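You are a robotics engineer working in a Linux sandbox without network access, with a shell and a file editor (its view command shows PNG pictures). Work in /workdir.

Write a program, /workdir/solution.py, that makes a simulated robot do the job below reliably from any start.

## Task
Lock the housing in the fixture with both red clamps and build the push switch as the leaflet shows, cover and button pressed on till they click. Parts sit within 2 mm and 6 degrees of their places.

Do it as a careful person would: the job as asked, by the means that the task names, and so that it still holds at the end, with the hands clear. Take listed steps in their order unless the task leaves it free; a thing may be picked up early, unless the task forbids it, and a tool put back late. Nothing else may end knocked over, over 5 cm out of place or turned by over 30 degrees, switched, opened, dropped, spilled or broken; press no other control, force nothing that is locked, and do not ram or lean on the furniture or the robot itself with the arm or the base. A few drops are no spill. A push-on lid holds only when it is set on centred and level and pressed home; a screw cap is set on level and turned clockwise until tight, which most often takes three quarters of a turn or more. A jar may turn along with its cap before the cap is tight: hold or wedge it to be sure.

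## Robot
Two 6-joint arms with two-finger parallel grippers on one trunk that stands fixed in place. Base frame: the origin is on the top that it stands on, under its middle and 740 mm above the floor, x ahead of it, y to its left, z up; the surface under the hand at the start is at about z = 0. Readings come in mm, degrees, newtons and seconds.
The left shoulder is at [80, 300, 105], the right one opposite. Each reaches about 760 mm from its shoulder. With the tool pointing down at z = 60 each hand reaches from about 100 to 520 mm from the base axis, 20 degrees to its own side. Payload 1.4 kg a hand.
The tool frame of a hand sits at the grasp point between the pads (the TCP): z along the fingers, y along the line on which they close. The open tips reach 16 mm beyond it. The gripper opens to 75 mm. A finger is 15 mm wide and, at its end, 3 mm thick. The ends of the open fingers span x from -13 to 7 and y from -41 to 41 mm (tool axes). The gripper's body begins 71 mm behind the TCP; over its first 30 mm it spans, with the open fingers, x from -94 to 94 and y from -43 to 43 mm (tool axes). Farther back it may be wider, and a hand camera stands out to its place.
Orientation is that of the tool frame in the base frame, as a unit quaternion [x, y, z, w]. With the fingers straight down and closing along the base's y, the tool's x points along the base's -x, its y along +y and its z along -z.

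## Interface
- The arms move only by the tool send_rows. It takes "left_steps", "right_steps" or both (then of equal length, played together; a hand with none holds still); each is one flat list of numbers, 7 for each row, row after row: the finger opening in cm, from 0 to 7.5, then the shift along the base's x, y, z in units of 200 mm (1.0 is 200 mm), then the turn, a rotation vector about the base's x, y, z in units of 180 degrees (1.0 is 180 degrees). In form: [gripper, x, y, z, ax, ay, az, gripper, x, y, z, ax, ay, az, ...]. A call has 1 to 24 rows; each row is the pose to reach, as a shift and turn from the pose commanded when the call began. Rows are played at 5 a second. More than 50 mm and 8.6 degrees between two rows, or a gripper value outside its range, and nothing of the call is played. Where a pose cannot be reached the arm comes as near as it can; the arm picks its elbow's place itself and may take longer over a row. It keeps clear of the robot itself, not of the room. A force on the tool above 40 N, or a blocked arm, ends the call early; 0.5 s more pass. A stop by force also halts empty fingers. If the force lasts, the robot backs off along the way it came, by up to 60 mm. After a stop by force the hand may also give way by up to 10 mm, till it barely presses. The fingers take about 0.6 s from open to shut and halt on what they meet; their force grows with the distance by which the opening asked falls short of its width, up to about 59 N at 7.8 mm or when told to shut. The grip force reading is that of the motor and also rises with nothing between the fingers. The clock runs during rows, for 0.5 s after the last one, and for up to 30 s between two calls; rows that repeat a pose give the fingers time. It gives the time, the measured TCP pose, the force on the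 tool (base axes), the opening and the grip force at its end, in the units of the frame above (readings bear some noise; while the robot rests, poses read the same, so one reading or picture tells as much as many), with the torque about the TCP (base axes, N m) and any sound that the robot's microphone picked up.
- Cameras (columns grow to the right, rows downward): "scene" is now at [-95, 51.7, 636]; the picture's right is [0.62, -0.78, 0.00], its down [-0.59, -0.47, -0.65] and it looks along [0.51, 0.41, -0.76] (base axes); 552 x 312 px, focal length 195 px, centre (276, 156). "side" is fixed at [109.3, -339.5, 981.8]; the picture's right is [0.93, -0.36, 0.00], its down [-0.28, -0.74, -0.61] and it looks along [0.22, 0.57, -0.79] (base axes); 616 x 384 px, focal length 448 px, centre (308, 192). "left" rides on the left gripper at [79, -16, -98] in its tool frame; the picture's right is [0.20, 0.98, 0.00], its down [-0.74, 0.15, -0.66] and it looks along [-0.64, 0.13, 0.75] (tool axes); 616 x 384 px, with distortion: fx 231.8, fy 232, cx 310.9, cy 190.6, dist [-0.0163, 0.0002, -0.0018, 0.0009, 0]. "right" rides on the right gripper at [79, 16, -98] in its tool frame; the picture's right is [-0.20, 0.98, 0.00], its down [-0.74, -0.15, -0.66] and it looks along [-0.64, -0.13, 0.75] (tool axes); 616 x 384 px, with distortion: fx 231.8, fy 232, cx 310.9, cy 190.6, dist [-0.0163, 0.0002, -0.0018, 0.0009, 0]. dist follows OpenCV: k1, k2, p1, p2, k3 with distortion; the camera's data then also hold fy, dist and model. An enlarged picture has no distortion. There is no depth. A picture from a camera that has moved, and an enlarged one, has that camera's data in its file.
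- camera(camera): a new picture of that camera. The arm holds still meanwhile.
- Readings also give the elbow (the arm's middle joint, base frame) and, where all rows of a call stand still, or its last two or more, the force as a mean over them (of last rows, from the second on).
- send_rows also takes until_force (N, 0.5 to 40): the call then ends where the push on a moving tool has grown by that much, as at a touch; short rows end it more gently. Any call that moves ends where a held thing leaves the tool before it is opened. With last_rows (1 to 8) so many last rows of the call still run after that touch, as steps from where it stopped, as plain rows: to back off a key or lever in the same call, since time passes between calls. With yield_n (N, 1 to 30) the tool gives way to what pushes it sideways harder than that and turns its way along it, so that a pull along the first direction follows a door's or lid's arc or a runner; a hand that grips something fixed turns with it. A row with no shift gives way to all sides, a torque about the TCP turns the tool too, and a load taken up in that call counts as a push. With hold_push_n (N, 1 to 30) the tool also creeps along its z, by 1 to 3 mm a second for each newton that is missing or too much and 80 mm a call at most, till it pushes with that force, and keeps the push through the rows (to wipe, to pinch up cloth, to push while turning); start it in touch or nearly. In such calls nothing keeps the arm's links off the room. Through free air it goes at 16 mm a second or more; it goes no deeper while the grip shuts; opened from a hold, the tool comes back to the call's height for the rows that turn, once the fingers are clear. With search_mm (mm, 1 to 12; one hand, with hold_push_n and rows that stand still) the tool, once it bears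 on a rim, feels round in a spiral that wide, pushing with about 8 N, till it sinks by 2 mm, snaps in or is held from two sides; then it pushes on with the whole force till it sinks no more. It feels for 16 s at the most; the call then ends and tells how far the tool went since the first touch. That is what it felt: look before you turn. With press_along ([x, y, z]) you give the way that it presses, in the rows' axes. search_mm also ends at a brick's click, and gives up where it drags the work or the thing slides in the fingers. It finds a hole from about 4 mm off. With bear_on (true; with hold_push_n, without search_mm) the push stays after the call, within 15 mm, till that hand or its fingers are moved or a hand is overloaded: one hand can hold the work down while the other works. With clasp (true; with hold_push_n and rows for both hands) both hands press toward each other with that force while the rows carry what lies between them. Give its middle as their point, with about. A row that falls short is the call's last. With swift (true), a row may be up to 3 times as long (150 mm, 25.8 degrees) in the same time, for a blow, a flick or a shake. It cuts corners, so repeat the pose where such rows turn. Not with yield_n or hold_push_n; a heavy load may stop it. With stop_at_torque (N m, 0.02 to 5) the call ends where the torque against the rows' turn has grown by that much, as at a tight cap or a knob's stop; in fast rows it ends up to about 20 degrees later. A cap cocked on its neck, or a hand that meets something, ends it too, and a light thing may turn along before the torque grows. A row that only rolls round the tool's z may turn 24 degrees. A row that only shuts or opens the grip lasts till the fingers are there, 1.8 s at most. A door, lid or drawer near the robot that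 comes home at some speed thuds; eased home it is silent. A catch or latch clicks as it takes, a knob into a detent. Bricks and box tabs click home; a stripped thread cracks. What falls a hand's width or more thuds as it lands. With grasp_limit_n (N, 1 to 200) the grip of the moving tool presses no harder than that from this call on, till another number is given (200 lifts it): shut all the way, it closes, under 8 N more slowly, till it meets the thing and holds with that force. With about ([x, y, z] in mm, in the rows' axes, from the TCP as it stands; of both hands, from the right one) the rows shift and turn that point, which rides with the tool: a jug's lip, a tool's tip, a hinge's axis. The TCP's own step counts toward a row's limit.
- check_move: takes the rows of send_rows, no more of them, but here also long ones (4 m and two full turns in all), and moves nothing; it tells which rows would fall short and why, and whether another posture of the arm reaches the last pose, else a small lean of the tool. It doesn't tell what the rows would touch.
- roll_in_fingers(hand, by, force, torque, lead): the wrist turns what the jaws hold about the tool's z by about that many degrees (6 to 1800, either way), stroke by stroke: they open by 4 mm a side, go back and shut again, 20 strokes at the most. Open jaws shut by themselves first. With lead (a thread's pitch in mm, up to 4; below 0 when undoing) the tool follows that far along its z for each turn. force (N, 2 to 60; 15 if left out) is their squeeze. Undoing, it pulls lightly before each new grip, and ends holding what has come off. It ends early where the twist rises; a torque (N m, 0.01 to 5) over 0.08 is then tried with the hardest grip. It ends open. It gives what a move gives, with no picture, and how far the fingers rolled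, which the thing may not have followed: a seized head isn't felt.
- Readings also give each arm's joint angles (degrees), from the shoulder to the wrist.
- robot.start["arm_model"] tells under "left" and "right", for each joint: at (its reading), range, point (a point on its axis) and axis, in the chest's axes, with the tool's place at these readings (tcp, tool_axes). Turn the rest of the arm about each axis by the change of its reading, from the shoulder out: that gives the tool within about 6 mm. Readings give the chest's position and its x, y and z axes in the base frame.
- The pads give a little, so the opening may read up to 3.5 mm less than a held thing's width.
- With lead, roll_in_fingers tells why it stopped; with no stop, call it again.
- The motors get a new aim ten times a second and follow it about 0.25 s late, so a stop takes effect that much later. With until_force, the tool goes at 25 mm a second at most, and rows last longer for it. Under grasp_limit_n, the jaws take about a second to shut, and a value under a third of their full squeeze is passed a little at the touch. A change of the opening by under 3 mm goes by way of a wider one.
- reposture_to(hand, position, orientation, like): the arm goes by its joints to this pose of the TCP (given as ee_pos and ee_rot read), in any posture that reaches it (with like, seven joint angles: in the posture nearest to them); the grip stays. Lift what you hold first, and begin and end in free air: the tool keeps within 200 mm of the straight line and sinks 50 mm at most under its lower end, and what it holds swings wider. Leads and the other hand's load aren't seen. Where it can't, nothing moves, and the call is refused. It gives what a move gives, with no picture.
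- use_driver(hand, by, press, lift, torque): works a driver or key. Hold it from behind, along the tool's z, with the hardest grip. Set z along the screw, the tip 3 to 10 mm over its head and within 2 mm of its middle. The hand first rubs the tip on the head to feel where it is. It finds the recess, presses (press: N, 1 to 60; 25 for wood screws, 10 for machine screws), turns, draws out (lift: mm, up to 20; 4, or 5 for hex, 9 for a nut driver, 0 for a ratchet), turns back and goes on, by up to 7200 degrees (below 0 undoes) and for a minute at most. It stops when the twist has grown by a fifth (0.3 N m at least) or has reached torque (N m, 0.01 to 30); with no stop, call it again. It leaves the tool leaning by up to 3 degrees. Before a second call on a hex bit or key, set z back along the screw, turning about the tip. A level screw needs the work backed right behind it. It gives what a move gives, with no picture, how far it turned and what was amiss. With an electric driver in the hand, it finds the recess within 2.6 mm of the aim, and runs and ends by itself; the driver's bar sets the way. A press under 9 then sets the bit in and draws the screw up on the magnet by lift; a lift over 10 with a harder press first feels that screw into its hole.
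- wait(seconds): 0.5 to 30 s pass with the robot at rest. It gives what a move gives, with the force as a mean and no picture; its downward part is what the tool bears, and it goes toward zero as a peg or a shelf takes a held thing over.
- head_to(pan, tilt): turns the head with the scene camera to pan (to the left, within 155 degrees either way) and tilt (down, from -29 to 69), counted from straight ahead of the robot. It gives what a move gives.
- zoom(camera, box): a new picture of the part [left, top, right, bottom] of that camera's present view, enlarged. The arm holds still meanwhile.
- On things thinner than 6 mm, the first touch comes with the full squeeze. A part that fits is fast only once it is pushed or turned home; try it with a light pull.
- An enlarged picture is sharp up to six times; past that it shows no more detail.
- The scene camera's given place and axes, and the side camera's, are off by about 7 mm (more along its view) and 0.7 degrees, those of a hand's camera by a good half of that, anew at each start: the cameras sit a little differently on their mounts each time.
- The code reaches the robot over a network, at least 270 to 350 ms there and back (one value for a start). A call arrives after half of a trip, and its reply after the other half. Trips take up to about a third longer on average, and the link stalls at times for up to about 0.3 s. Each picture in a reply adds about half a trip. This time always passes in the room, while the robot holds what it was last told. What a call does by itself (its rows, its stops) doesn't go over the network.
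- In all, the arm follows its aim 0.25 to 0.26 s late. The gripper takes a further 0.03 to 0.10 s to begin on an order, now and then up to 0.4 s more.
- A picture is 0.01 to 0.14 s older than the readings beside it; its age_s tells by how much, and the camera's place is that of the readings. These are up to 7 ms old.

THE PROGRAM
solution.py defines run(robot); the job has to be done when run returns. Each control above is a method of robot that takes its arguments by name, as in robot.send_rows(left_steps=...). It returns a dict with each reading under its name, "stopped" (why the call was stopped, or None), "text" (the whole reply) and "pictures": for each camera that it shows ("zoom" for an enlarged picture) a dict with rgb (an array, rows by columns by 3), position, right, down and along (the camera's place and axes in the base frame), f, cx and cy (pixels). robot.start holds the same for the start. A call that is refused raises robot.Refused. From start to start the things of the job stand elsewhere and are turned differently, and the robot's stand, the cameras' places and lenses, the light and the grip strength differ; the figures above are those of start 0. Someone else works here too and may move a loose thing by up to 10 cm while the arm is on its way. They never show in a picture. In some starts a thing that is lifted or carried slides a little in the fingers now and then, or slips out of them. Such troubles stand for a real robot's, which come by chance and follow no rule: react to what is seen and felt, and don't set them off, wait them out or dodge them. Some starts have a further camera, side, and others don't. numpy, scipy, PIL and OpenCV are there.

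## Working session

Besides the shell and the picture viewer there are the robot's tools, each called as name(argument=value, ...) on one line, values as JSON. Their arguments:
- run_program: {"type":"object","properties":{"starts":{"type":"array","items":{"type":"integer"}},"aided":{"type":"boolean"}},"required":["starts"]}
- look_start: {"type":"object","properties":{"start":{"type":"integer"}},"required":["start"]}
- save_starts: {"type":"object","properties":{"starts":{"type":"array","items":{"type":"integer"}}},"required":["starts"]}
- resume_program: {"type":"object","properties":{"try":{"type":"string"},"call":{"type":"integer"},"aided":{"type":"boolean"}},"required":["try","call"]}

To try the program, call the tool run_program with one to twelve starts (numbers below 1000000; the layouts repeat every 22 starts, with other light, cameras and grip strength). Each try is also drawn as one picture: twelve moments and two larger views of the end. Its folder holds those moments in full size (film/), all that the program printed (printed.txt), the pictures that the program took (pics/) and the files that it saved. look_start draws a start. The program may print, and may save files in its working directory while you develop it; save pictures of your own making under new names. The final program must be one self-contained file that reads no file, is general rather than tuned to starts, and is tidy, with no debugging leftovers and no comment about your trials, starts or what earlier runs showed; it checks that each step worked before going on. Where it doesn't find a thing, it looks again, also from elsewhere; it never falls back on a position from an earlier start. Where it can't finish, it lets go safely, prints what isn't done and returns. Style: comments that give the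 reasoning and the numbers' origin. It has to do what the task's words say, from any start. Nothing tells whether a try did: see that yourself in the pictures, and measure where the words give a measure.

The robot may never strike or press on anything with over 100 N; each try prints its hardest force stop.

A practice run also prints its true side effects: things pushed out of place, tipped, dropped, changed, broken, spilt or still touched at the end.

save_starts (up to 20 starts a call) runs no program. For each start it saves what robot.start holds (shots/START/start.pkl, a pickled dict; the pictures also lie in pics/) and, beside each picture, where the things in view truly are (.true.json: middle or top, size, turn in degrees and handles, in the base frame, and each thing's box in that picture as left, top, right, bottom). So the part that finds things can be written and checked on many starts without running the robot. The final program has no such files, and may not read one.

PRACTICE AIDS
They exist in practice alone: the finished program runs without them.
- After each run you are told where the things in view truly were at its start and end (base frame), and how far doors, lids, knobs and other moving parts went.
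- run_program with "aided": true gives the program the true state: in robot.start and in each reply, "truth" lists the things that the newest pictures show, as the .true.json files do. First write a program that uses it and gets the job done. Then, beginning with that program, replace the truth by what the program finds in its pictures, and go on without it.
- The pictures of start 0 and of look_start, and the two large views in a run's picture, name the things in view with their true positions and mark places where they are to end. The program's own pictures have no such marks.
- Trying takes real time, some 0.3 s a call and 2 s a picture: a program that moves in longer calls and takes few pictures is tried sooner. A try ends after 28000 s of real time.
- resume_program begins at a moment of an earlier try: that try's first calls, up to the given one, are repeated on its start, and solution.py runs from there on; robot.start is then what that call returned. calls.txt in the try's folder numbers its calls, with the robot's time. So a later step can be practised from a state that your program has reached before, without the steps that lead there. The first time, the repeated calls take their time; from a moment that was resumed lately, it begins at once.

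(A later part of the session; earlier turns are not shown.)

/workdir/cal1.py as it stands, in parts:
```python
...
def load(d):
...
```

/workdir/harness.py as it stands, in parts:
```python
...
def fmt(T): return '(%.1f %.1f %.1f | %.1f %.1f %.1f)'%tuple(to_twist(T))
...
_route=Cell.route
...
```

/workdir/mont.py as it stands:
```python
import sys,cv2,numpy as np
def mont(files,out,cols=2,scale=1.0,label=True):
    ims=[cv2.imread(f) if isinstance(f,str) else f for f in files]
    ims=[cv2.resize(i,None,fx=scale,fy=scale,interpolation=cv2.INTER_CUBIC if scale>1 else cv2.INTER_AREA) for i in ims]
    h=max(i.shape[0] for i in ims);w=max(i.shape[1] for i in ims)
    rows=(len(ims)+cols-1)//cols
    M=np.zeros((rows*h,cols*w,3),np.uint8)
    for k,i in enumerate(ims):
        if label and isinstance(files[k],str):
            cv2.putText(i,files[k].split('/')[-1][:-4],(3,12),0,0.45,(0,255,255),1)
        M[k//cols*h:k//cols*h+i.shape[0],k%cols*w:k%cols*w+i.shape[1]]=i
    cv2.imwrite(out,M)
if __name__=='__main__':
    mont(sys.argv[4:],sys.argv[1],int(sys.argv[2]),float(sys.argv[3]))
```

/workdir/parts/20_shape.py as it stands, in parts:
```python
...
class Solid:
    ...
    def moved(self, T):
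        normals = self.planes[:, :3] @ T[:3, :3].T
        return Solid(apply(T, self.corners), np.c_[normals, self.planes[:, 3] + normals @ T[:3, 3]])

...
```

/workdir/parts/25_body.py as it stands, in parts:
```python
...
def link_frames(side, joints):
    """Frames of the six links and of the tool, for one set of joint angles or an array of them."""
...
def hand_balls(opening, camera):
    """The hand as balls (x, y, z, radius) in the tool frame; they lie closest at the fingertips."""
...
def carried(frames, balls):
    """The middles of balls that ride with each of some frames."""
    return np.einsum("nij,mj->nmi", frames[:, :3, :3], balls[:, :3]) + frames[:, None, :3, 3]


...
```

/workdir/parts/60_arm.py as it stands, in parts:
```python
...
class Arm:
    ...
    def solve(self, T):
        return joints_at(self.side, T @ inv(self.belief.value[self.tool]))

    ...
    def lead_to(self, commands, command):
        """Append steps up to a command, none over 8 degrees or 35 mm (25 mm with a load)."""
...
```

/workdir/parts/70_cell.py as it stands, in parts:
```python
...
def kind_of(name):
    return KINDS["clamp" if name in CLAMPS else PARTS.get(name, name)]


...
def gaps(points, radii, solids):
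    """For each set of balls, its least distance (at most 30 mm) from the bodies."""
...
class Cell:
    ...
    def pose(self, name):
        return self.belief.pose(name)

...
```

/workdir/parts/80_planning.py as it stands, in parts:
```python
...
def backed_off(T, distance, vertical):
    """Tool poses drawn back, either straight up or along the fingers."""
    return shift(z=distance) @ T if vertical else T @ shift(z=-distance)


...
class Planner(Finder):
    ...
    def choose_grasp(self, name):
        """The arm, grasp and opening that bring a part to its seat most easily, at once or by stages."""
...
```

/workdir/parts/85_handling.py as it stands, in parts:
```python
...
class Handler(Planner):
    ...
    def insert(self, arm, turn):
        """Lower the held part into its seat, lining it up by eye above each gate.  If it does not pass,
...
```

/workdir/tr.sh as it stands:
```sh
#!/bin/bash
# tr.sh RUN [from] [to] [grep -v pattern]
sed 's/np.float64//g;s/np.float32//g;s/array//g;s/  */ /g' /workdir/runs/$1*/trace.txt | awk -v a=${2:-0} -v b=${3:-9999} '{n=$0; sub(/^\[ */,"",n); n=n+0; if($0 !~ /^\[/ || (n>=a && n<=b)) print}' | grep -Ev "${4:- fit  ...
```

```bash
cd /workdir && ./tr.sh 035_start21 172 176 "hints" | cut -c1-220; grep -n "^174\|^ *174" runs/035_start21/calls.txt | cut -c1-600; ./tr.sh 035_start20 20 150 " route | settle |hints|plates" | cut -c1-190
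```

```text
[173] fit fixture sup 0.55 mer 0.55 L3684 f710 off (0.1 -0.2 -0.1 | -0.2 -0.0 -0.0) sig 2.0 0.5 3.4s
[173] fit housing sup 0.51 mer 0.46 L4245 f710 off (-0.8 -0.6 -0.2 | -0.1 -0.4 -0.2) sig 0.5 0.3 0.5s
[173] fit orange terminal sup 0.87 mer 0.86 L747 f710 off (-0.6 -0.4 0.1 | -0.5 -0.0 0.3) sig 2.1 1.2 0.8s
[173] seat orange terminal (-0.5 -0.1 -0.5 | -0.5 0.0 0.3)
[173] ADVANCE green terminal clock 449.9
[173] choice green terminal 1.2 ('right', '(-0.0 -0.0 31.4 | 180.0 -0.0 0.0)', '(0.0 0.0 0.0 | 0.0 0.0 0.0)', (48.0))
[173] route right [ 43. 21. 7. -28. 0. -76.] 2 0.4s
[174] TEXT send_rows stopped in row 12 (right hand): the force on the tool passed its limit at 40 N (the readings are from after the stop); the commanded pose is now the measured one stopped
[174] SETBACK the right arm reports: stopped in row 12 (right hand): the force on the tool passed its limit at 40 N (the readings are from after the stop); the commanded pose is now the meas
[175] ADVANCE green terminal clock 459.7
[175] choice green terminal 1.4 ('right', '(-2.0 -0.0 32.2 | 0.0 170.0 0.0)', '(0.0 0.0 0.0 | 0.0 0.0 0.0)', (48.0))
[176] route right [ 51. 19. 9. -26. 10. 95.] 2 1.2s
174:174 457.4 s send_rows
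[ 27] FIND button
[ 31] fit fixture sup 0.73 mer 0.72 L1576 f232 off (2.8 -0.0 -2.1 | -1.0 -1.3 0.1) sig 35.7 5.1 2.5s
[ 31] fit left clamp sup 0.62 mer 0.61 L213 f232 off (-0.1 -0.0 -0.6 | 0.1 0.0 1.4) sig 1.5 3.0 0.7s
[ 31] fit right clamp sup 0.70 mer 0.70 L300 f232 off (0.3 -0.3 0.3 | 0.1 0.2 -0.1) sig 1.5 3.0 0.4s
[ 31] fit leaflet sup 0.83 mer 0.82 L351 f232 off (-1.8 0.8 0.8 | 0.1 0.0 -0.2) sig 3.6 1.6 0.4s
[ 33] fit fixture sup 0.64 mer 0.64 L1702 f288 off (0.0 0.3 4.3 | 0.2 0.3 0.2) sig 6.6 1.3 1.0s
[ 33] fit left clamp sup 0.60 mer 0.60 L404 f288 off (-0.1 -0.1 0.0 | 0.0 0.0 -0.8) sig 0.9 1.9 0.5s
[ 33] fit right clamp sup 0.00 mer 0.00 L0 f288 off (0.0 0.0 0.0 | 0.0 0.0 0.0) sig 0.9 0.8 0.2s
[ 35] fit fixture sup 0.68 mer 0.67 L4328 f355 off (-0.1 -1.0 -0.9 | 0.1 -0.6 0.0) sig 4.5 1.0 1.1s
[ 35] fit left clamp sup 0.64 mer 0.64 L481 f355 off (0.0 0.0 -0.1 | 0.0 0.0 -0.2) sig 0.8 0.6 0.2s
[ 35] fit right clamp sup 0.67 mer 0.67 L625 f355 off (-0.0 0.0 -0.2 | 0.0 0.1 0.2) sig 0.8 0.8 0.2s
[ 37] fit fixture sup 0.76 mer 0.75 L3510 f284 off (0.7 -1.7 -0.8 | -0.4 -0.1 -0.1) sig 4.0 1.0 3.0s
[ 37] fit left clamp sup 0.71 mer 0.71 L494 f284 off (-0.1 0.0 -0.3 | 0.1 0.0 -0.1) sig 0.9 0.5 1.2s
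[ 37] fit right clamp sup 0.58 mer 0.58 L450 f284 off (-0.0 0.0 -0.2 | 0.0 -0.1 0.1) sig 0.8 0.4 0.6s
[ 39] inspect button [211. -79. 8.] 1 ((0.85), (0.93), (1.78), '(213.5 -78.1 -1.2 | -0.7 0.4 -7.6)')
[ 39] FOUND button (214.1 -76.6 -0.0 | -0.0 0.0 -7.6)
[ 39] FIND lamp
[ 41] inspect lamp [376. 415. 24.] 1 ((0.72), (0.89), (1.61), '(378.6 413.7 -2.5 | -0.1 -0.4 2.0)')
[ 41] FOUND lamp (377.3 414.2 -0.0 | 0.0 -0.0 2.8)
[ 41] FIND orange terminal
[ 43] inspect orange terminal [624. 490. 12.] 1 ((0.82), (0.89), (0.53), '(631.1 486.6 0.0 | 0.1 0.5 -119.8)')
[ 43] inspect orange terminal [651. 484. 12.] 1 ((0.36), (0.63), (0.08), '(640.2 482.1 -2.3 | -0.2 0.1 -117.0)')
[ 43] FOUND orange terminal (631.4 485.9 0.0 | 0.0 0.0 -119.7)
[ 43] FIND green terminal
[ 45] inspect green terminal [288. 263. 12.] 1 ((0.76), (0.85), (1.61), '(291.7 262.9 -2.6 | 0.4 0.1 -3.4)')
[ 45] inspect green terminal [300. 257. 12.] 1 ((0.76), (0.85), (1.61), '(291.7 262.9 -2.6 | 0.4 0.1 -3.4)')
[ 45] FOUND green terminal (292.1 262.8 -0.0 | 0.0 0.0 -3.4)
[ 45] FIND cover
[ 47] inspect cover [165. 94. 10.] 1 ((0.83), (0.94), (0.23), '(155.8 78.4 0.5 | -1.0 -0.5 -130.4)')
[ 47] FOUND cover (156.6 79.4 0.0 | -0.0 -0.0 -130.4)
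[ 47] FIND first cord grip
[ 49] inspect first cord grip [301. 3. 12.] 1 ((0.72), (0.73), (0.34), '(298.8 8.3 0.8 | 0.1 0.4 10.0)')
[ 49] inspect first cord grip [301. 1. 9.] 3 ((0.58), (0.71), (0.01), '(299.0 8.4 25.3 | -179.0 -15.4 0.8)')
[ 49] FOUND first cord grip (299.3 7.8 0.0 | 0.0 0.0 9.9)
[ 49] FIND second cord grip
[ 51] inspect second cord grip [418. 126. 12.] 1 ((0.74), (0.82), (1.56), '(416.7 132.3 0.9 | 0.1 -0.1 138.2)')
[ 51] FOUND second cord grip (416.8 131.9 0.0 | 0.0 -0.0 138.2)
[ 51] FIND housing
[ 53] inspect housing [797. 489. 7.] 1 ((0.59), (0.75), (0.17), '(785.6 481.7 -0.5 | 0.1 0.4 -98.3)')
[ 53] inspect housing [748. 498. 41.] 5 ((0.26), (0.61), (0.05), '(785.7 465.8 17.8 | 110.2 -140.3 -1.8)')
[ 53] FOUND housing (785.9 480.9 -0.0 | 0.0 0.0 -98.3)
[ 53] FIND contact unit
[ 53] explore [100. 440. 0.] 0.6926684548204571
[ 58] inspect contact unit [175. 183. 9.] 1 None
[ 58] inspect contact unit [181. 183. 17.] 5 ((0.16), (0.43), (0.09), '(189.8 184.4 13.5 | 74.5 66.2 -73.5)')
[ 58] explore [560. 320. 0.] 0.5911800739543979
[ 60] explore [-20. 420. 0.] 0.5084811705769378
[ 65] explore [420. 740. 0.] 0.4413028514535715
[ 69] inspect contact unit [603. 598. 9.] 1 ((0.71), (0.65), (0.29), '(591.0 592.3 1.9 | 0.5 -0.3 27.8)')
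[ 69] inspect contact unit [609. 583. 9.] 1 ((0.19), (0.47), (0.0), '(597.5 591.6 -0.0 | 0.1 0.3 -87.2)')
[ 69] inspect contact unit [597. 598. 17.] 5 ((0.44), (0.61), (0.06), '(592.6 605.2 4.2 | 90.9 -53.2 87.3)')
[ 69] inspect contact unit [603. 583. 17.] 5 ((0.39), (0.59), (0.05), '(600.9 598.2 16.2 | 20.3 -90.3 22.8)')
[ 69] FOUND contact unit (591.1 591.4 0.0 | 0.0 -0.0 27.8)
[ 69] ADVANCE housing clock 212.9
[ 69] choice housing inf False
[ 69] stroke housing 0.7225468551317444 ('left', '(799.1 447.5 29.6 | -67.5 88.0 -36.0)', ([ 15., 82., -64., -90., -4., 63.]), ([-75., 0., 0.]), ([26.18, 31.87, 24.91]))
[ 72] fit housing sup 0.50 mer 0.48 L3311 f374 off (-4.9 0.5 2.6 | 0.4 0.1 0.1) sig 4.8 1.2 1.8s
[ 74] fit housing sup 0.49 mer 0.49 L3943 f408 off (-0.1 -0.9 -0.3 | 0.0 -0.1 -0.0) sig 1.9 0.5 1.3s
[ 76] raked (0.5 -1.1 3.3 | 1.5 -0.6 -0.2) -1.7
[ 77] ADVANCE housing clock 252.5
[ 77] FIND housing
[ 79] inspect housing [721. 485. 7.] 1 ((0.66), (0.81), (0.31), '(718.7 485.8 0.9 | 0.9 -0.1 -103.4)')
[ 79] inspect housing [703. 467. 41.] 5 ((0.44), (0.78), (0.02), '(719.8 481.5 15.5 | 108.7 -141.2 1.1)')
[ 79] inspect housing [820. 593. 41.] 5 None
[ 79] FOUND housing (717.9 485.3 0.0 | 0.0 -0.0 -103.4)
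[ 79] ADVANCE housing clock 256.1
[ 79] choice housing 18.7 ('left', '(18.0 -15.7 27.5 | -97.5 97.5 45.5)', '(-0.1 -1.8 0.1 | -9.2 0.0 -7.7)', (34.0))
[ 81] fit housing sup 0.49 mer 0.49 L4474 f645 off (1.4 0.6 0.0 | -0.2 -0.1 0.5) sig 4.4 1.0 1.1s
[ 84] fit housing sup 0.43 mer 0.42 L3311 f588 off (0.0 1.5 0.4 | -0.2 -0.2 -0.6) sig 2.3 0.6 2.8s
[ 87] fit housing sup 0.33 mer 0.31 L3293 f615 off (0.0 0.9 -0.0 | -0.4 -0.3 -0.3) sig 1.0 0.3 0.8s
[ 87] SETBACK the housing is not where it was 
[ 88] ADVANCE housing clock 293.6
[ 88] FIND housing
[ 90] inspect housing [721. 482. 7.] 1 ((0.64), (0.77), (0.29), '(718.9 485.3 1.5 | 0.8 -0.2 -103.4)')
[ 90] inspect housing [829. 595. 41.] 5 None
[ 90] inspect housing [703. 460. 41.] 5 ((0.47), (0.74), (0.02), '(719.8 481.6 15.1 | 110.4 -141.8 2.7)')
[ 90] FOUND housing (718.1 485.1 0.0 | 0.0 -0.0 -103.4)
[ 90] ADVANCE housing clock 298.8
[ 90] choice housing 21.4 ('left', '(18.0 -15.7 26.5 | -97.5 97.5 45.5)', '(0.2 0.3 0.0 | 1.5 -1.3 16.8)', (36.0))
[ 92] fit housing sup 0.52 mer 0.52 L3772 f593 off (0.8 1.7 0.0 | -0.1 -0.0 -0.1) sig 4.4 1.1 2.1s
[ 95] fit housing sup 0.33 mer 0.26 L3331 f478 off (0.9 1.4 0.9 | -1.7 -0.9 -0.3) sig 2.5 0.7 1.4s
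[ 95] SETBACK the housing is not where it was 
[ 96] ADVANCE housing clock 332.1
[ 96] FIND housing
[ 98] inspect housing [743. 491. 7.] 1 ((0.69), (0.73), (0.33), '(735.6 486.0 1.7 | 0.8 -0.0 -93.5)')
[ 98] inspect housing [829. 595. 41.] 5 None
[ 98] inspect housing [716. 464. 41.] 5 ((0.39), (0.73), (0.13), '(735.7 480.4 19.8 | 116.2 -133.9 4.0)')
[ 98] FOUND housing (735.0 485.6 0.0 | 0.0 0.0 -93.5)
[ 98] ADVANCE housing clock 337.7
[ 98] choice housing 22.8 ('left', '(18.0 -15.7 26.5 | -97.5 97.5 45.5)', '(-0.2 -3.3 0.5 | -16.8 1.3 1.5)', (36.0))
[100] fit housing sup 0.42 mer 0.41 L4839 f673 off (0.0 0.9 1.4 | 0.1 0.0 0.4) sig 4.4 1.0 1.9s
[102] fit housing sup 0.35 mer 0.29 L4642 f574 off (0.5 -1.8 -1.8 | -1.7 -0.2 -0.4) sig 2.7 0.7 2.2s
[102] SETBACK the housing is not where it was 
[103] ADVANCE housing clock 369.3
[103] FIND housing
[106] inspect housing [737. 483. 7.] 1 ((0.67), (0.78), (0.29), '(733.2 483.8 0.6 | 0.6 -0.2 -95.1)')
[106] inspect housing [719. 461. 41.] 5 ((0.46), (0.77), (0.07), '(733.4 480.2 16.8 | 117.5 -134.4 5.3)')
[106] inspect housing [818. 596. 41.] 5 None
[106] FOUND housing (732.6 483.6 0.0 | 0.0 -0.0 -95.1)
[106] ADVANCE housing clock 379.1
[106] choice housing 25.2 ('left', '(18.0 -15.7 27.5 | -97.5 97.5 45.5)', '(-0.1 -1.8 0.1 | -9.2 0.0 -7.7)', (34.0))
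[109] fit housing sup 0.36 mer 0.35 L4303 f670 off (0.5 -1.5 0.8 | -1.1 0.2 -0.2) sig 4.3 1.0 2.3s
[109] SETBACK the housing is not where it was 
[110] ADVANCE housing clock 413.0
[110] FIND housing
[113] inspect housing [735. 481. 7.] 1 ((0.67), (0.77), (0.19), '(732.7 484.0 0.2 | 0.5 -0.2 -95.2)')
[113] inspect housing [717. 459. 41.] 5 ((0.46), (0.78), (0.07), '(732.9 480.2 16.3 | 117.4 -134.7 5.6)')
[113] inspect housing [820. 594. 41.] 5 None
[113] FOUND housing (732.2 483.8 -0.0 | 0.0 -0.0 -95.2)
[113] ADVANCE housing clock 422.9
[113] choice housing 27.2 ('left', '(18.0 -15.7 26.5 | -97.5 97.5 45.5)', '(0.0 -2.2 0.2 | -10.7 -2.5 -24.4)', (42.0))
[115] fit housing sup 0.47 mer 0.47 L4337 f612 off (-0.1 0.3 -0.2 | -0.3 0.1 0.6) sig 4.2 1.0 0.9s
[119] fit housing sup 0.22 mer 0.21 L4549 f523 off (-0.6 0.1 -1.7 | 0.1 0.2 0.7) sig 2.8 0.8 2.9s
[119] SETBACK the housing is not where it was 
[120] ADVANCE housing clock 457.2
[120] FIND housing
[122] inspect housing [752. 486. 7.] 1 ((0.69), (0.77), (0.2), '(749.1 486.8 -0.4 | 0.5 0.1 -96.7)')
[122] inspect housing [730. 463. 41.] 5 ((0.51), (0.79), (0.12), '(748.2 481.8 16.8 | 116.6 -136.5 6.4)')
[122] inspect housing [824. 594. 41.] 5 None
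[122] FOUND housing (748.7 486.3 -0.0 | 0.0 0.0 -96.7)
[122] ADVANCE housing clock 461.4
[122] choice housing inf False
[122] stroke housing -2.4298069326536793 ('left', '(771.5 489.3 30.4 | 67.6 106.8 57.3)', ([ 11., 77., -59., -81., 4., -78.]), ([-70.48, -25.65, 0. ]), ([-10.79, 34.96, 23.39]))
[125] fit housing sup 0.52 mer 0.51 L3481 f279 off (0.5 1.3 -2.7 | 0.2 0.0 -0.0) sig 4.4 1.1 1.0s
[127] fit housing sup 0.48 mer 0.44 L3619 f289 off (0.1 -0.9 1.8 | -0.1 -0.0 0.5) sig 1.1 0.4 1.1s
[129] raked (2.2 0.5 3.9 | -1.5 0.4 0.3) -2.0
[130] ADVANCE housing clock 506.2
[130] FIND housing
[132] inspect housing [690. 485. 7.] 1 ((0.61), (0.76), (0.32), '(682.8 462.4 -0.4 | -0.4 -0.2 -97.0)')
[132] inspect housing [658. 481. 41.] 5 ((0.27), (0.62), (0.05), '(686.2 461.3 16.2 | 133.1 121.1 -5.7)')
[132] FOUND housing (682.9 462.9 -0.0 | -0.0 -0.0 -97.0)
[132] ADVANCE housing clock 509.0
[132] choice housing 17.2 ('left', '(18.0 -12.7 27.3 | -110.4 110.4 29.6)', '(1.0 -2.7 0.4 | -14.8 -2.5 22.2)', (42.0))
[134] fit housing sup 0.52 mer 0.51 L4923 f639 off (0.0 0.6 0.0 | -0.1 0.3 0.8) sig 3.6 0.9 1.6s
[136] fit housing sup 0.11 mer 0.09 L4900 f533 off (-0.3 1.4 0.8 | 0.1 -0.7 0.5) sig 2.2 0.6 2.6s
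[136] SETBACK the housing is not where it was 
[137] ADVANCE housing clock 534.4
[137] FIND housing
[139] inspect housing [704. 487. 7.] 1 ((0.63), (0.76), (0.43), '(700.3 472.7 -0.9 | -0.3 -0.1 -89.4)')
[139] inspect housing [672. 487. 41.] 5 ((0.4), (0.6), (0.04), '(703.4 478.9 17.7 | -123.0 -127.0 4.2)')
[139] FOUND housing (700.4 473.0 -0.0 | -0.0 -0.0 -89.4)
[139] ADVANCE housing clock 537.6
[139] choice housing 23.1 ('left', '(-18.0 -15.7 27.5 | -97.5 97.5 45.5)', '(-0.1 1.8 0.1 | 9.2 -0.0 7.7)', (34.0))
[141] fit housing sup 0.51 mer 0.50 L3627 f588 off (2.0 2.0 0.6 | -0.3 -0.2 -0.8) sig 4.0 1.0 1.2s
[144] fit housing sup 0.45 mer 0.45 L3460 f506 off (-0.5 0.5 0.0 | -0.2 -0.1 0.2) sig 2.6 0.7 2.0s
[146] fit housing sup 0.36 mer 0.32 L3396 f522 off (-0.2 -0.6 -0.2 | -0.5 0.5 0.5) sig 0.9 0.3 0.4s
[146] SETBACK the housing is not where it was 
[147] ADVANCE housing clock 567.2
[147] FIND housing
[149] inspect housing [691. 493. 7.] 1 ((0.34), (0.76), (0.06), '(687.4 472.3 -0.1 | 0.1 1.2 -91.2)')
[149] inspect housing [664. 493. 41.] 5 ((0.32), (0.71), (0.08), '(687.0 471.8 18.4 | -129.5 -123.6 6.5)')
[149] explore [700. 480. 0.] 0.8022450976074936
```

```bash
cd /workdir && python3 mont.py v/a.png 3 0.5 runs/035_start20/fits/{081,084,087,095,109,136}.jpg; ./tr.sh 035_start20 150 530 " fit | route | settle |hints|plates|inspect|FIND|entry|down|seen|ADV" | cut -c1-190
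```

```text
[153] FOUND housing (686.6 472.4 -0.0 | -0.0 -0.0 -89.8)
[153] choice housing 19.7 ('left', '(18.0 -14.3 28.7 | -104.1 104.1 37.9)', '(-0.1 -1.5 0.1 | -7.7 0.0 -9.2)', (34.0))
[162] closed 8.2 9.2 14.506890952838798
[164] deliver housing inf 10.164680396959824 (500.0 500.0 0.0 | -0.0 -0.0 -120.0)
[171] choice housing 1.5 ('left', '(2.0 -0.0 23.7 | -179.3 0.0 15.7)', '(0.0 0.0 0.0 | 0.0 0.0 0.0)', (75.0))
[181] closed 55.1 56.0 56.0
[183] deliver housing 0.7094271695731352 inf False
[202] seat housing (0.2 0.2 -0.7 | -0.0 0.4 0.0)
[213] TEXT send_rows None heard: click
[214] turned (-81.7 0.6 0.5 | -0.2 -0.4 90.8) [-10.3, 0.6, 0.1] ['heard: click']
[218] clamp left clamp 89.72518185816979
[228] TEXT send_rows None heard: click
[229] turned (81.5 -1.4 -0.1 | 1.1 -0.5 -90.3) [6.1, -7.5, 0.9] ['heard: click']
[233] clamp right clamp 89.99283831287855
[233] choice contact unit 12.6 ('left', '(-7.3 -0.0 31.7 | 0.0 140.0 0.0)', '(0.0 0.0 0.0 | 0.0 0.0 0.0)', (48.0))
[244] closed 27.9 29.0 29.0
[246] deliver contact unit inf 9.828319502590485 (480.0 540.0 0.0 | 0.0 0.0 -30.0)
[253] choice contact unit 1.5 ('left', '(-0.0 -2.0 32.2 | -122.0 122.0 10.7)', '(0.0 0.0 0.0 | 0.0 0.0 0.0)', (46.0))
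[261] closed 25.1 26.0 26.0
[263] deliver contact unit 0.6307404153638678 inf False
[282] seat contact unit (0.1 -0.0 -0.5 | -0.3 -0.2 -0.1)
[282] choice orange terminal 13.1 ('left', '(7.3 -0.0 31.7 | -169.1 0.0 61.6)', '(0.0 0.0 0.0 | 0.0 0.0 0.0)', (48.0))
[284] SETBACK the orange terminal is not where it was 
[288] FOUND orange terminal (592.7 481.1 0.0 | -0.0 -0.0 -98.7)
[288] choice orange terminal 3.7 ('left', '(-0.0 -5.7 32.3 | -110.4 110.4 29.6)', '(0.0 0.0 0.0 | 0.0 0.0 0.0)', (42.0))
[298] closed 20.8 22.0 22.0
[300] deliver orange terminal 2.0251293006773157 inf False
[320] seat orange terminal (0.0 -0.1 -0.6 | -0.5 -0.2 0.5)
[320] choice green terminal 1.3 ('left', '(-0.0 -0.0 31.4 | 127.3 -127.3 -0.0)', '(0.0 0.0 0.0 | 0.0 0.0 0.0)', (42.0))
[329] closed 21.0 22.0 22.0
[331] deliver green terminal 1.1119660807685485 inf False
[356] seat green terminal (-0.0 -0.1 -1.0 | -0.2 -0.1 -0.2)
[356] choice first cord grip 1.4 ('left', '(0.0 2.0 31.7 | 122.0 122.0 -10.7)', '(0.0 0.0 0.0 | 0.0 0.0 0.0)', (42.0))
[362] closed 21.1 22.0 22.0
[364] deliver first cord grip 0.8999529327685227 inf False
[388] seat first cord grip (-0.0 -0.0 0.2 | 0.3 0.7 -179.7)
[388] choice second cord grip 10.4 ('left', '(0.0 -0.0 30.9 | 180.0 -0.0 0.0)', '(0.0 0.0 0.0 | 0.0 0.0 0.0)', (28.0))
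[396] closed 8.1 9.0 9.0
[398] deliver second cord grip inf 9.914272567978355 (400.0 40.0 0.0 | -0.0 -0.0 -120.0)
[405] choice second cord grip 1.2 ('left', '(-0.0 -2.0 31.7 | -122.0 122.0 10.7)', '(0.0 0.0 0.0 | 0.0 0.0 0.0)', (42.0))
[412] closed 21.1 22.0 22.0
[414] deliver second cord grip 1.0480414280705652 inf False
[430] seat second cord grip (-0.1 0.0 0.4 | -0.2 -0.3 0.2)
[430] choice lamp 1.2 ('left', '(-2.0 0.0 36.2 | 0.0 170.0 0.0)', '(0.0 0.0 0.0 | 0.0 0.0 0.0)', (32.0))
[438] closed 10.7 11.6 11.6
[440] deliver lamp 0.8701675287200369 inf False
[456] seat lamp (-0.3 -0.1 -1.1 | -0.1 -0.5 90.0)
[456] choice cover 1.2 ('left', '(0.0 0.0 21.4 | 0.0 180.0 0.0)', '(0.0 0.0 0.0 | 0.0 0.0 0.0)', (75.0))
[458] SETBACK the cover is not where it was 
[460] FOUND cover (145.0 143.7 -0.0 | -0.0 0.0 -135.3)
[460] choice cover 1.4 ('left', '(2.0 -0.0 22.2 | -179.3 0.0 15.7)', '(0.0 0.0 0.0 | 0.0 0.0 0.0)', (75.0))
[469] closed 55.5 56.0 56.0
[471] deliver cover 0.7255732082961989 inf False
[502] TEXT send_rows None heard: snap
[506] seat cover (0.1 0.2 -0.2 | 0.1 -0.0 -0.0)
[506] choice button 1.3 ('left', '(-1.0 1.7 20.2 | 85.6 148.2 -7.5)', '(0.0 0.0 0.0 | 0.0 0.0 0.0)', (44.0))
[512] closed 22.5 24.0 24.0
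[514] deliver button 0.6179445380986782 inf False
[522] TEXT send_rows None heard: snap
[522] push 6 (0.6 -8.2 116.8 | -149.4 86.8 15.2) 11.9 ['heard: snap']
[526] seat button (0.3 0.1 -0.3 | -1.3 1.2 -180.0)
[527] END clock 1386.0
```

View /workdir/v/a.png

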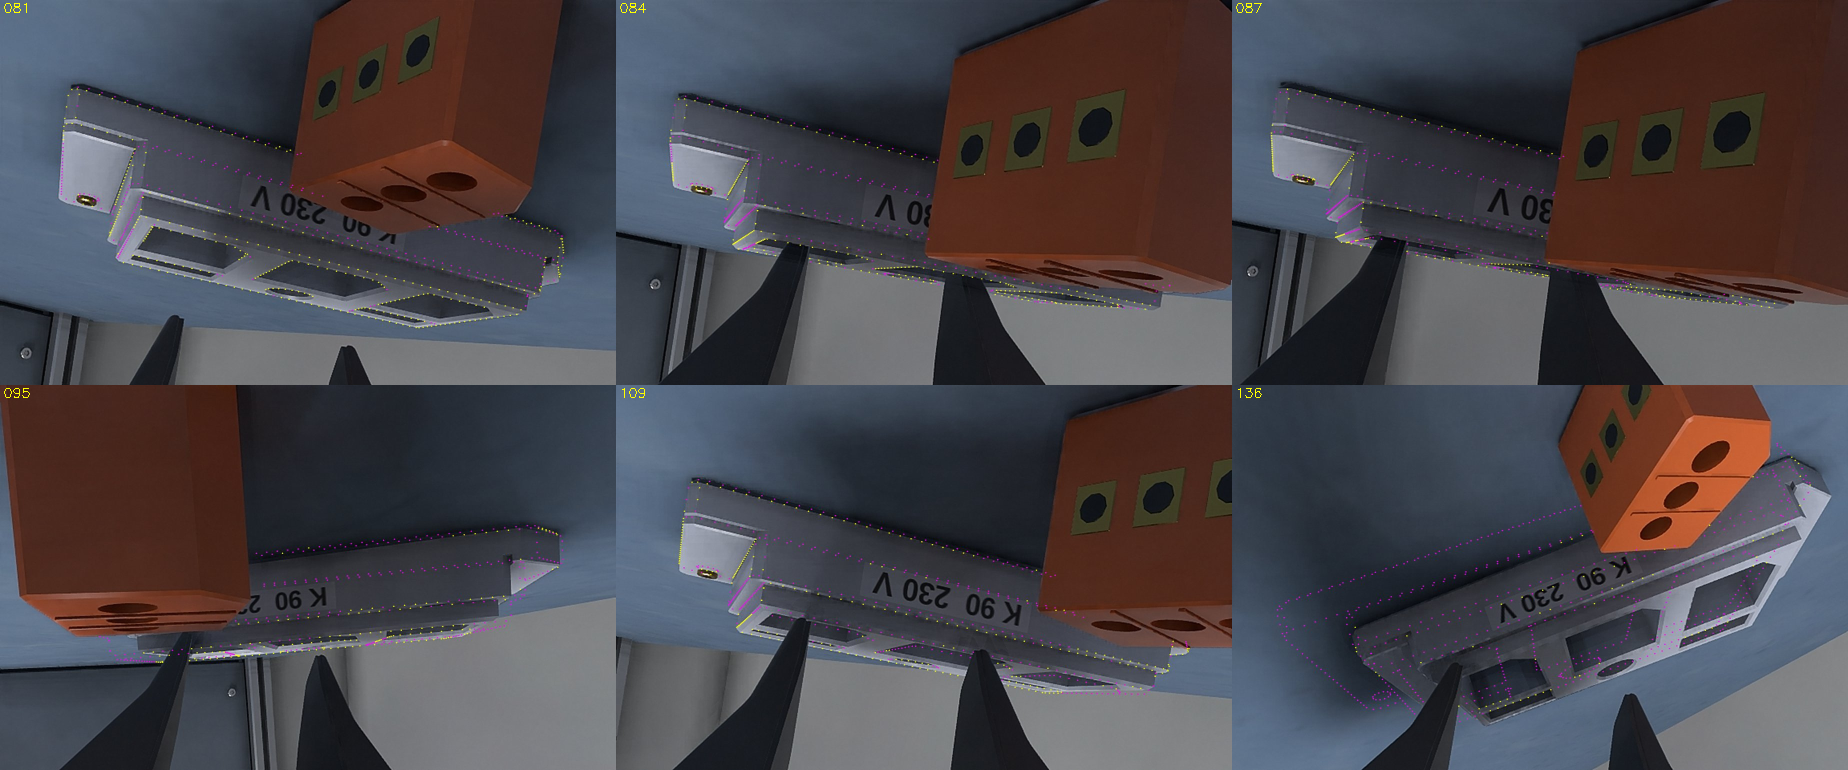

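```bash
cd /workdir && cat > v/q.py <<'EOF'
import sys;sys.path.insert(0,'/workdir')
from harness import *
lib.say=print
J=pickle.load(open('runs/035_start21/cp_173.pkl','rb'));K=pickle.load(open('runs/035_start21/cp_175.pkl','rb'))
arm=J.arms['right'];print(arm.joints,fmt(arm.T));print(K.arms['right'].joints,fmt(K.arms['right'].T))
name='green terminal';_,g,op=J.choose_grasp(name)
T=J.pose(name)@g.approach;goal=arm.solve(backed_off(T,19,False));arm.grip=op
r=Cell.__dict__['route'];import harness
route=harness._route(J,arm,goal);print(route)
cmds=[arm.joints]
for q in route: arm.lead_to(cmds,q)
cmds=np.array(cmds)
for i,q in enumerate(cmds):
    B=hand_balls(op,arm.mount);F=link_frames(arm.side,q[None]);pts=np.concatenate([carried(F[-1],B),carried(F[2],FOREARM_BALLS)],1);rad=np.r_[B[:,3],FOREARM_BALLS[:,3]]
    d={m:gaps(pts,rad,[x.moved(J.pose(m)) for x in kind_of(m).shape.solids]).min().round() for m in J.known}
    print(i,np.round(q),np.round(F[-1][0,:3,3]),{k:v for k,v in d.items() if v<30})
EOF
python3 v/q.py | sed 's/np.float64//g'; ./tr.sh 035_start16 280 480 " route | settle |hints|plates|entry|down|seen|ADV|fit fixt|fit hous" | grep -i "lamp\|explore" | cut -c1-170 | head -60
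```

```text
[ 36.28   1.5   12.5  -14.49   1.66   7.54] (252.9 -161.1 127.9 | -67.1 166.6 2.9)
[ 40.76  14.92  -1.81 -13.03   0.27 -50.05] (273.4 -70.8 123.1 | -14.6 -179.3 -0.2)
choice green terminal 1.2 ('right', '(-0.0 -0.0 31.4 | 180.0 -0.0 0.0)', '(0.0 0.0 0.0 | 0.0 0.0 0.0)', (48.0))
[[ 36.28   2.16   2.69  -5.35   1.66   7.54]
 [ 42.77  20.87   7.14 -27.96   0.35 -76.26]]
0 [ 36.   1.  12. -14.   2.   8.] [ 252. -160.  127.] {'contact unit': (7.0), 'orange terminal': (21.0), 'left clamp': (13.0), 'housing': (28.0)}
1 [ 36.   2.   8. -10.   2.   8.] [ 253. -160.  147.] {'contact unit': (23.0)}
2 [36.  2.  3. -5.  2.  8.] [ 252. -160.  167.] {}
3 [37.  4.  3. -8.  2. -1.] [ 254. -148.  157.] {}
4 [ 38.   6.   4. -10.   1.  -9.] [ 257. -135.  146.] {}
5 [ 38.   8.   4. -12.   1. -18.] [ 259. -121.  135.] {'orange terminal': (26.0)}
6 [ 39.  10.   4. -14.   1. -26.] [ 262. -108.  124.] {'fixture': (29.0), 'orange terminal': (18.0), 'left clamp': (26.0), 'housing': (24.0)}
7 [ 40.  12.   5. -17.   1. -34.] [265. -95. 112.] {'fixture': (17.0), 'orange terminal': (22.0), 'left clamp': (22.0), 'housing': (14.0)}
8 [ 40.  13.   5. -19.   1. -43.] [269. -81. 100.] {'fixture': (13.0), 'left clamp': (28.0), 'housing': (17.0)}
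9 [ 41.  15.   6. -21.   1. -51.] [273. -68.  88.] {'fixture': (10.0), 'housing': (22.0)}
10 [ 41.  17.   6. -23.   1. -59.] [277. -55.  75.] {'fixture': (5.0)}
11 [ 42.  19.   7. -26.   0. -68.] [281. -43.  62.] {'fixture': (14.0), 'green terminal': (22.0)}
12 [ 43.  21.   7. -28.   0. -76.] [286. -32.  50.] {'fixture': (19.0), 'green terminal': (13.0)}
[378] choice lamp 3.4 ('left', '(0.0 0.0 35.4 | 46.6 -173.9 -0.0)', '(0.0 0.0 0.0 | 0.0 0.0 0.0)', (32.0))
[380] fit lamp sup 0.00 mer 0.00 L0 f1389 off (0.0 0.0 0.0 | 0.0 0.0 0.0) sig 4.1 5.0 0.2s
[380] SETBACK the lamp is not where it was 
[381] FIND lamp
[383] inspect lamp [461. 266. 24.] 1 ((0.6), (0.88), (1.47), '(461.6 262.8 -2.8 | -0.3 -0.5 -5.4)')
[383] inspect lamp [463. 261. 7.] 2 ((0.64), (0.84), (0.0), '(461.2 263.3 29.5 | 118.7 133.0 -1.2)')
[383] FOUND lamp (460.0 264.1 -0.0 | -0.0 -0.0 -4.6)
[383] choice lamp 7.5 ('left', '(0.0 0.0 35.4 | 46.6 -173.9 -0.0)', '(0.0 0.0 0.0 | 0.0 0.0 0.0)', (32.0))
[385] fit lamp sup 0.00 mer 0.00 L0 f1389 off (0.0 0.0 0.0 | 0.0 0.0 0.0) sig 4.4 6.9 0.3s
[385] SETBACK the lamp is not where it was 
[386] FIND lamp
[388] inspect lamp [459. 266. 24.] 1 ((0.6), (0.87), (1.47), '(461.9 262.7 -2.6 | -0.5 -0.4 5.2)')
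[388] inspect lamp [464. 259. 7.] 2 ((0.64), (0.84), (0.0), '(461.4 263.4 29.8 | 112.6 -139.8 2.9)')
[388] FOUND lamp (460.6 264.5 -0.0 | -0.0 -0.0 4.8)
[388] choice lamp 9.9 ('left', '(0.0 0.0 35.4 | 46.6 -173.9 -0.0)', '(0.0 0.0 0.0 | 0.0 0.0 0.0)', (32.0))
[390] fit lamp sup 0.00 mer 0.00 L0 f1390 off (0.0 0.0 0.0 | 0.0 0.0 0.0) sig 4.4 7.0 0.2s
[390] SETBACK the lamp is not where it was 
[391] FIND lamp
[393] inspect lamp [458. 266. 24.] 1 ((0.63), (0.86), (1.49), '(461.1 262.6 -2.7 | -0.3 -0.4 4.9)')
[393] inspect lamp [465. 259. 7.] 2 ((0.64), (0.85), (0.0), '(460.8 263.2 29.6 | 134.6 116.7 -0.9)')
[393] FOUND lamp (460.0 264.0 -0.0 | -0.0 -0.0 4.3)
[393] choice lamp 14.1 ('left', '(0.0 0.0 35.4 | 46.6 -173.9 -0.0)', '(0.0 0.0 0.0 | 0.0 0.0 0.0)', (32.0))
[395] fit lamp sup 0.00 mer 0.00 L0 f1389 off (0.0 0.0 0.0 | 0.0 0.0 0.0) sig 4.4 6.7 0.2s
[395] SETBACK the lamp is not where it was 
[396] FIND lamp
[398] inspect lamp [459. 266. 24.] 1 ((0.6), (0.86), (1.46), '(461.1 262.9 -2.8 | -0.5 -0.4 5.2)')
[398] inspect lamp [464. 259. 7.] 2 ((0.63), (0.85), (0.56), '(460.7 263.5 29.6 | 65.1 166.3 -2.1)')
[398] FOUND lamp (459.9 264.6 -0.0 | -0.0 -0.0 4.7)
[398] choice lamp 13.1 ('left', '(0.0 0.0 34.2 | 46.6 -173.9 -0.0)', '(0.5 2.3 0.2 | 12.0 -1.3 -12.0)', (40.0))
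[400] fit lamp sup 0.00 mer 0.00 L0 f1365 off (0.0 0.0 0.0 | 0.0 0.0 0.0) sig 4.5 6.9 0.3s
[400] SETBACK the lamp is not where it was 
[401] FIND lamp
[403] inspect lamp [459. 266. 24.] 1 ((0.6), (0.87), (1.48), '(461.2 262.8 -2.9 | -0.6 -0.4 5.4)')
[403] inspect lamp [464. 260. 7.] 2 ((0.64), (0.84), (0.0), '(460.8 263.4 29.4 | 113.9 -138.7 2.5)')
[403] FOUND lamp (459.9 264.8 -0.0 | -0.0 -0.0 4.5)
[403] choice lamp 16.3 ('left', '(0.0 0.0 35.4 | 46.6 -173.9 -0.0)', '(0.0 0.0 0.0 | 0.0 0.0 -12.0)', (36.0))
[405] fit lamp sup 0.00 mer 0.00 L0 f1386 off (0.0 0.0 0.0 | 0.0 0.0 0.0) sig 4.5 6.8 0.3s
[405] SETBACK the lamp is not where it was 
[406] FIND lamp
[408] inspect lamp [459. 267. 24.] 1 ((0.61), (0.87), (1.48), '(460.6 262.8 -2.7 | -0.5 -0.4 4.5)')
[408] inspect lamp [464. 260. 7.] 2 ((0.65), (0.85), (0.0), '(460.3 263.3 29.5 | 63.2 167.3 -2.2)')
[408] FOUND lamp (459.3 264.6 -0.0 | -0.0 -0.0 3.9)
[408] choice lamp 17.8 ('left', '(0.0 0.0 32.8 | 46.6 -173.9 -0.0)', '(1.0 4.5 1.0 | 23.9 -2.5 -11.8)', (46.0))
[410] fit lamp sup 0.00 mer 0.00 L0 f1389 off (0.0 0.0 0.0 | 0.0 0.0 0.0) sig 4.5 6.8 0.3s
[410] SETBACK the lamp is not where it was 
[411] FIND lamp
[413] inspect lamp [459. 266. 24.] 1 ((0.63), (0.87), (1.49), '(461.1 263.6 -2.7 | -0.4 -0.4 5.9)')
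[413] inspect lamp [463. 262. 7.] 2 ((0.64), (0.85), (0.0), '(460.6 264.1 29.8 | 178.2 5.8 1.2)')
[413] FOUND lamp (459.9 265.1 -0.0 | -0.0 -0.0 5.6)
[413] choice lamp 20.1 ('left', '(0.0 0.0 35.4 | 46.6 -173.9 -0.0)', '(0.0 0.0 0.0 | 0.0 0.0 12.0)', (36.0))
[415] fit lamp sup 0.00 mer 0.00 L0 f1389 off (0.0 0.0 0.0 | 0.0 0.0 0.0) sig 4.4 6.7 0.2s
[415] SETBACK the lamp is not where it was 
[416] FIND lamp
[418] inspect lamp [459. 267. 24.] 1 ((0.59), (0.87), (1.46), '(461.3 262.7 -2.7 | -0.4 -0.5 5.5)')
[418] inspect lamp [464. 260. 7.] 2 ((0.62), (0.85), (0.0), '(460.9 263.2 29.5 | 86.5 156.3 -1.8)')
[418] FOUND lamp (459.9 264.3 -0.0 | -0.0 -0.0 4.7)
[418] choice lamp 22.3 ('left', '(0.0 0.0 32.8 | 46.6 -173.9 -0.0)', '(1.0 4.5 1.0 | 23.9 -2.5 -11.8)', (46.0))
[420] fit lamp sup 0.00 mer 0.00 L0 f1387 off (0.0 0.0 0.0 | 0.0 0.0 0.0) sig 4.5 6.9 0.2s
[420] SETBACK the lamp is not where it was 
[421] FIND lamp
```

```bash
cd /workdir && ./tr.sh 035_start16 420 480 " route | settle |hints|plates|entry|down|seen|ADV|fit fixt|fit hous|inspect" | cut -c1-170 | head -30; ls runs/035_start10/fits/*lamp* runs/035_start21/fits/*lamp* runs/035_start20/fits/*lamp* | head -30;  ./tr.sh 035_start8 110 200 " route | settle |hints|plates|entry|down|seen|ADV|fit fixt|fit hous|inspect" | cut -c1-230 | head -40
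```

```text
[420] fit lamp sup 0.00 mer 0.00 L0 f1387 off (0.0 0.0 0.0 | 0.0 0.0 0.0) sig 4.5 6.9 0.2s
[420] SETBACK the lamp is not where it was 
[421] FIND lamp
[423] FOUND lamp (459.8 264.9 -0.0 | -0.0 -0.0 5.6)
[423] choice lamp 23.0 ('left', '(3.4 1.9 33.9 | 41.5 -155.1 7.3)', '(-0.3 4.4 0.9 | 22.6 -0.0 8.2)', (44.0))
[425] fit lamp sup 0.51 mer 0.49 L854 f1389 off (-0.8 -3.9 -2.9 | -0.9 -0.4 4.1) sig 4.5 6.7 0.5s
[428] fit lamp sup 0.57 mer 0.57 L300 f1390 off (-0.5 -0.7 1.2 | 0.2 -0.1 -0.0) sig 2.8 1.9 0.5s
[432] fit lamp sup 0.55 mer 0.55 L312 f1391 off (-0.7 0.0 0.7 | 0.0 -0.1 -0.0) sig 1.8 1.5 0.2s
[433] closed 10.6 11.6 23.383269278075012
[435] fit lamp sup 0.59 mer 0.58 L430 f999 off (0.8 3.1 -7.3 | 4.2 0.6 -0.6) sig 9.0 19.7 0.6s
[435] deliver lamp 1.6145637477512116 inf False
[438] fit lamp sup 0.60 mer 0.58 L228 f500 off (0.6 -0.2 -1.7 | 0.0 -0.3 0.1) sig 2.9 3.3 0.3s
[442] fit lamp sup 0.65 mer 0.64 L214 f474 off (0.4 0.0 -1.6 | 0.1 -0.5 -0.3) sig 2.8 3.2 0.6s
[446] fit lamp sup 0.69 mer 0.68 L208 f480 off (0.2 0.1 -1.4 | -0.1 -0.3 -0.1) sig 2.7 3.1 0.5s
[451] fit lamp sup 0.64 mer 0.64 L215 f484 off (0.3 -0.0 -1.0 | -0.3 0.0 -0.0) sig 2.6 3.0 0.6s
[454] fit lamp sup 0.70 mer 0.69 L211 f487 off (0.2 0.1 -1.0 | -0.1 -0.2 0.0) sig 2.5 2.9 0.4s
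[456] fit lamp sup 0.49 mer 0.48 L75 f429 off (-0.2 -0.0 -0.2 | -0.1 0.0 -0.1) sig 2.4 2.8 0.5s
[460] fit lamp sup 0.67 mer 0.66 L163 f494 off (-0.4 -0.3 -0.9 | 0.6 -0.0 0.0) sig 2.1 1.2 0.2s
[460] seat lamp (-0.4 0.0 -1.3 | 0.6 -0.3 -45.0)
[460] choice cover 1.6 ('left', '(-2.0 0.0 22.2 | 0.0 170.0 0.0)', '(0.0 0.0 0.0 | 0.0 0.0 0.0)', (75.0))
[462] fit cover sup 0.81 mer 0.78 L1386 f450 off (2.5 -1.9 4.4 | -0.4 -0.8 -0.2) sig 4.0 1.0 0.3s
[466] fit cover sup 0.78 mer 0.78 L1498 f449 off (0.4 -0.9 0.4 | -0.0 -0.1 -0.2) sig 1.6 0.5 0.3s
[467] closed 55.6 56.0 56.0
[469] fit cover sup 0.79 mer 0.78 L1442 f446 off (0.3 -0.1 0.7 | -0.1 -0.1 -0.1) sig 1.5 2.7 0.5s
[469] deliver cover 1.1231242214058907 inf False
[472] fit cover sup 0.76 mer 0.76 L1146 f362 off (-0.1 0.0 0.1 | -0.0 0.0 0.0) sig 0.9 1.6 0.7s
[475] fit cover sup 0.78 mer 0.78 L1131 f362 off (-0.0 0.0 0.0 | -0.0 0.0 -0.0) sig 0.9 1.6 0.5s
[478] fit cover sup 0.79 mer 0.79 L1130 f362 off (0.0 0.0 -0.0 | -0.0 -0.0 0.0) sig 0.9 1.6 0.5s
[480] fit cover sup 0.79 mer 0.79 L1131 f362 off (-0.0 0.0 0.0 | 0.0 -0.0 -0.0) sig 0.9 1.6 0.5s
runs/035_start10/fits/304_lamp.pkl
runs/035_start10/fits/307_lamp.pkl
runs/035_start10/fits/310_lamp.pkl
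runs/035_start10/fits/312_lamp.pkl
runs/035_start10/fits/317_lamp.pkl
runs/035_start10/fits/322_lamp.pkl
runs/035_start10/fits/324_lamp.pkl
runs/035_start10/fits/328_lamp.pkl
runs/035_start20/fits/432_lamp.pkl
runs/035_start20/fits/435_lamp.pkl
runs/035_start20/fits/437_lamp.pkl
runs/035_start20/fits/440_lamp.pkl
runs/035_start20/fits/442_lamp.pkl
runs/035_start20/fits/448_lamp.pkl
runs/035_start20/fits/450_lamp.pkl
runs/035_start20/fits/452_lamp.pkl
runs/035_start20/fits/456_lamp.pkl
runs/035_start21/fits/264_lamp.pkl
runs/035_start21/fits/267_lamp.pkl
runs/035_start21/fits/270_lamp.pkl
runs/035_start21/fits/274_lamp.pkl
runs/035_start21/fits/276_lamp.pkl
runs/035_start21/fits/280_lamp.pkl
runs/035_start21/fits/282_lamp.pkl
runs/035_start21/fits/287_lamp.pkl
runs/035_start21/fits/289_lamp.pkl
runs/035_start21/fits/291_lamp.pkl
runs/035_start21/fits/295_lamp.pkl
[110] FOUND contact unit (112.5 373.2 -0.0 | 0.0 0.0 134.6)
[110] FIND first cord grip
[113] FOUND first cord grip (353.0 -224.7 0.0 | -0.0 0.0 84.3)
[113] FIND second cord grip
[115] FOUND second cord grip (422.5 -165.3 0.0 | 0.0 0.0 122.0)
[115] FIND green terminal
[117] FOUND green terminal (143.5 55.5 -0.0 | -0.0 0.0 20.1)
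[117] FIND lamp
[119] FOUND lamp (322.4 356.5 -0.0 | 0.0 0.0 2.1)
[119] FIND housing
[121] FOUND housing (206.1 490.0 0.0 | 0.1 0.0 29.9)
[121] choice housing 1.1 ('left', '(0.0 0.0 22.9 | 0.0 180.0 0.0)', '(0.0 0.0 0.0 | 0.0 0.0 0.0)', (75.0))
[127] closed 55.5 56.0 56.0
[129] deliver housing 0.8995113112072484 inf False
[141] seat housing (-0.0 0.4 0.2 | 0.3 -0.6 -0.2)
[143] fit left clamp sup 0.66 mer 0.64 L1484 f865 off (-1.6 1.3 0.5 | 1.2 0.1 -0.0) sig 3.6 0.9 3.1s
[146] fit left clamp sup 0.55 mer 0.55 L1541 f847 off (-0.5 0.1 -0.0 | -0.3 -0.0 0.0) sig 2.1 0.5 1.1s
[148] TEXT send_rows None heard: click
[149] turned (-85.6 1.3 0.3 | 1.3 0.2 90.7) [7.2, 1.3, 2.4] ['heard: click']
[153] fit left clamp sup 0.69 mer 0.69 L800 f471 off (-0.2 0.1 -0.2 | -0.1 0.2 -0.3) sig 0.7 4.0 0.7s
[153] clamp left clamp 89.70412055725792
[155] fit right clamp sup 0.49 mer 0.37 L1432 f874 off (-1.5 -1.5 -0.3 | -0.5 0.7 -3.4) sig 3.6 0.9 1.5s
[158] fit right clamp sup 0.57 mer 0.49 L1544 f840 off (0.9 -1.3 -0.1 | -0.1 -0.5 -1.8) sig 2.2 0.6 0.8s
[160] TEXT send_rows None heard: click
[161] turned (82.5 -0.7 -0.4 | -0.1 -0.0 -91.1) [5.8, -4.1, 2.2] ['heard: click']
[165] fit right clamp sup 0.70 mer 0.69 L796 f463 off (-0.2 -0.2 0.0 | 0.3 0.1 0.1) sig 0.7 4.0 0.3s
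[165] clamp right clamp 89.96594233041856
[165] choice contact unit 16.4 ('left', '(1.9 -3.4 46.5 | -81.0 -140.4 -14.3)', '(0.0 0.0 0.0 | 0.0 0.0 0.0)', (20.0))
[168] fit contact unit sup 0.64 mer 0.64 L1467 f1005 off (0.5 -0.2 0.5 | -0.0 -0.2 0.1) sig 4.4 1.1 0.7s
[170] fit contact unit sup 0.61 mer 0.59 L1709 f1171 off (1.2 0.0 0.2 | -0.0 -0.2 0.2) sig 1.4 0.4 0.8s
[171] TEXT send_rows None left hand out of reach, approached as far as the arm can: row 2 (row 2: the arm would meet the robot's body; short by 8.0 mm and 0.0 degrees)
[171] SETBACK the left arm reports: out of reach 
[172] choice contact unit 19.5 ('left', '(1.7 -1.0 46.2 | -44.1 -164.5 -3.9)', '(0.0 0.0 0.0 | 0.0 0.0 0.0)', (20.0))
[175] fit contact unit sup 0.64 mer 0.63 L1803 f1174 off (1.4 -2.3 -0.2 | -0.3 -0.1 0.0) sig 3.3 0.8 1.0s
[188] fit contact unit sup 0.60 mer 0.60 L1956 f1281 off (-0.2 -0.1 -0.2 | 0.1 0.0 -0.2) sig 1.5 0.4 1.2s
```

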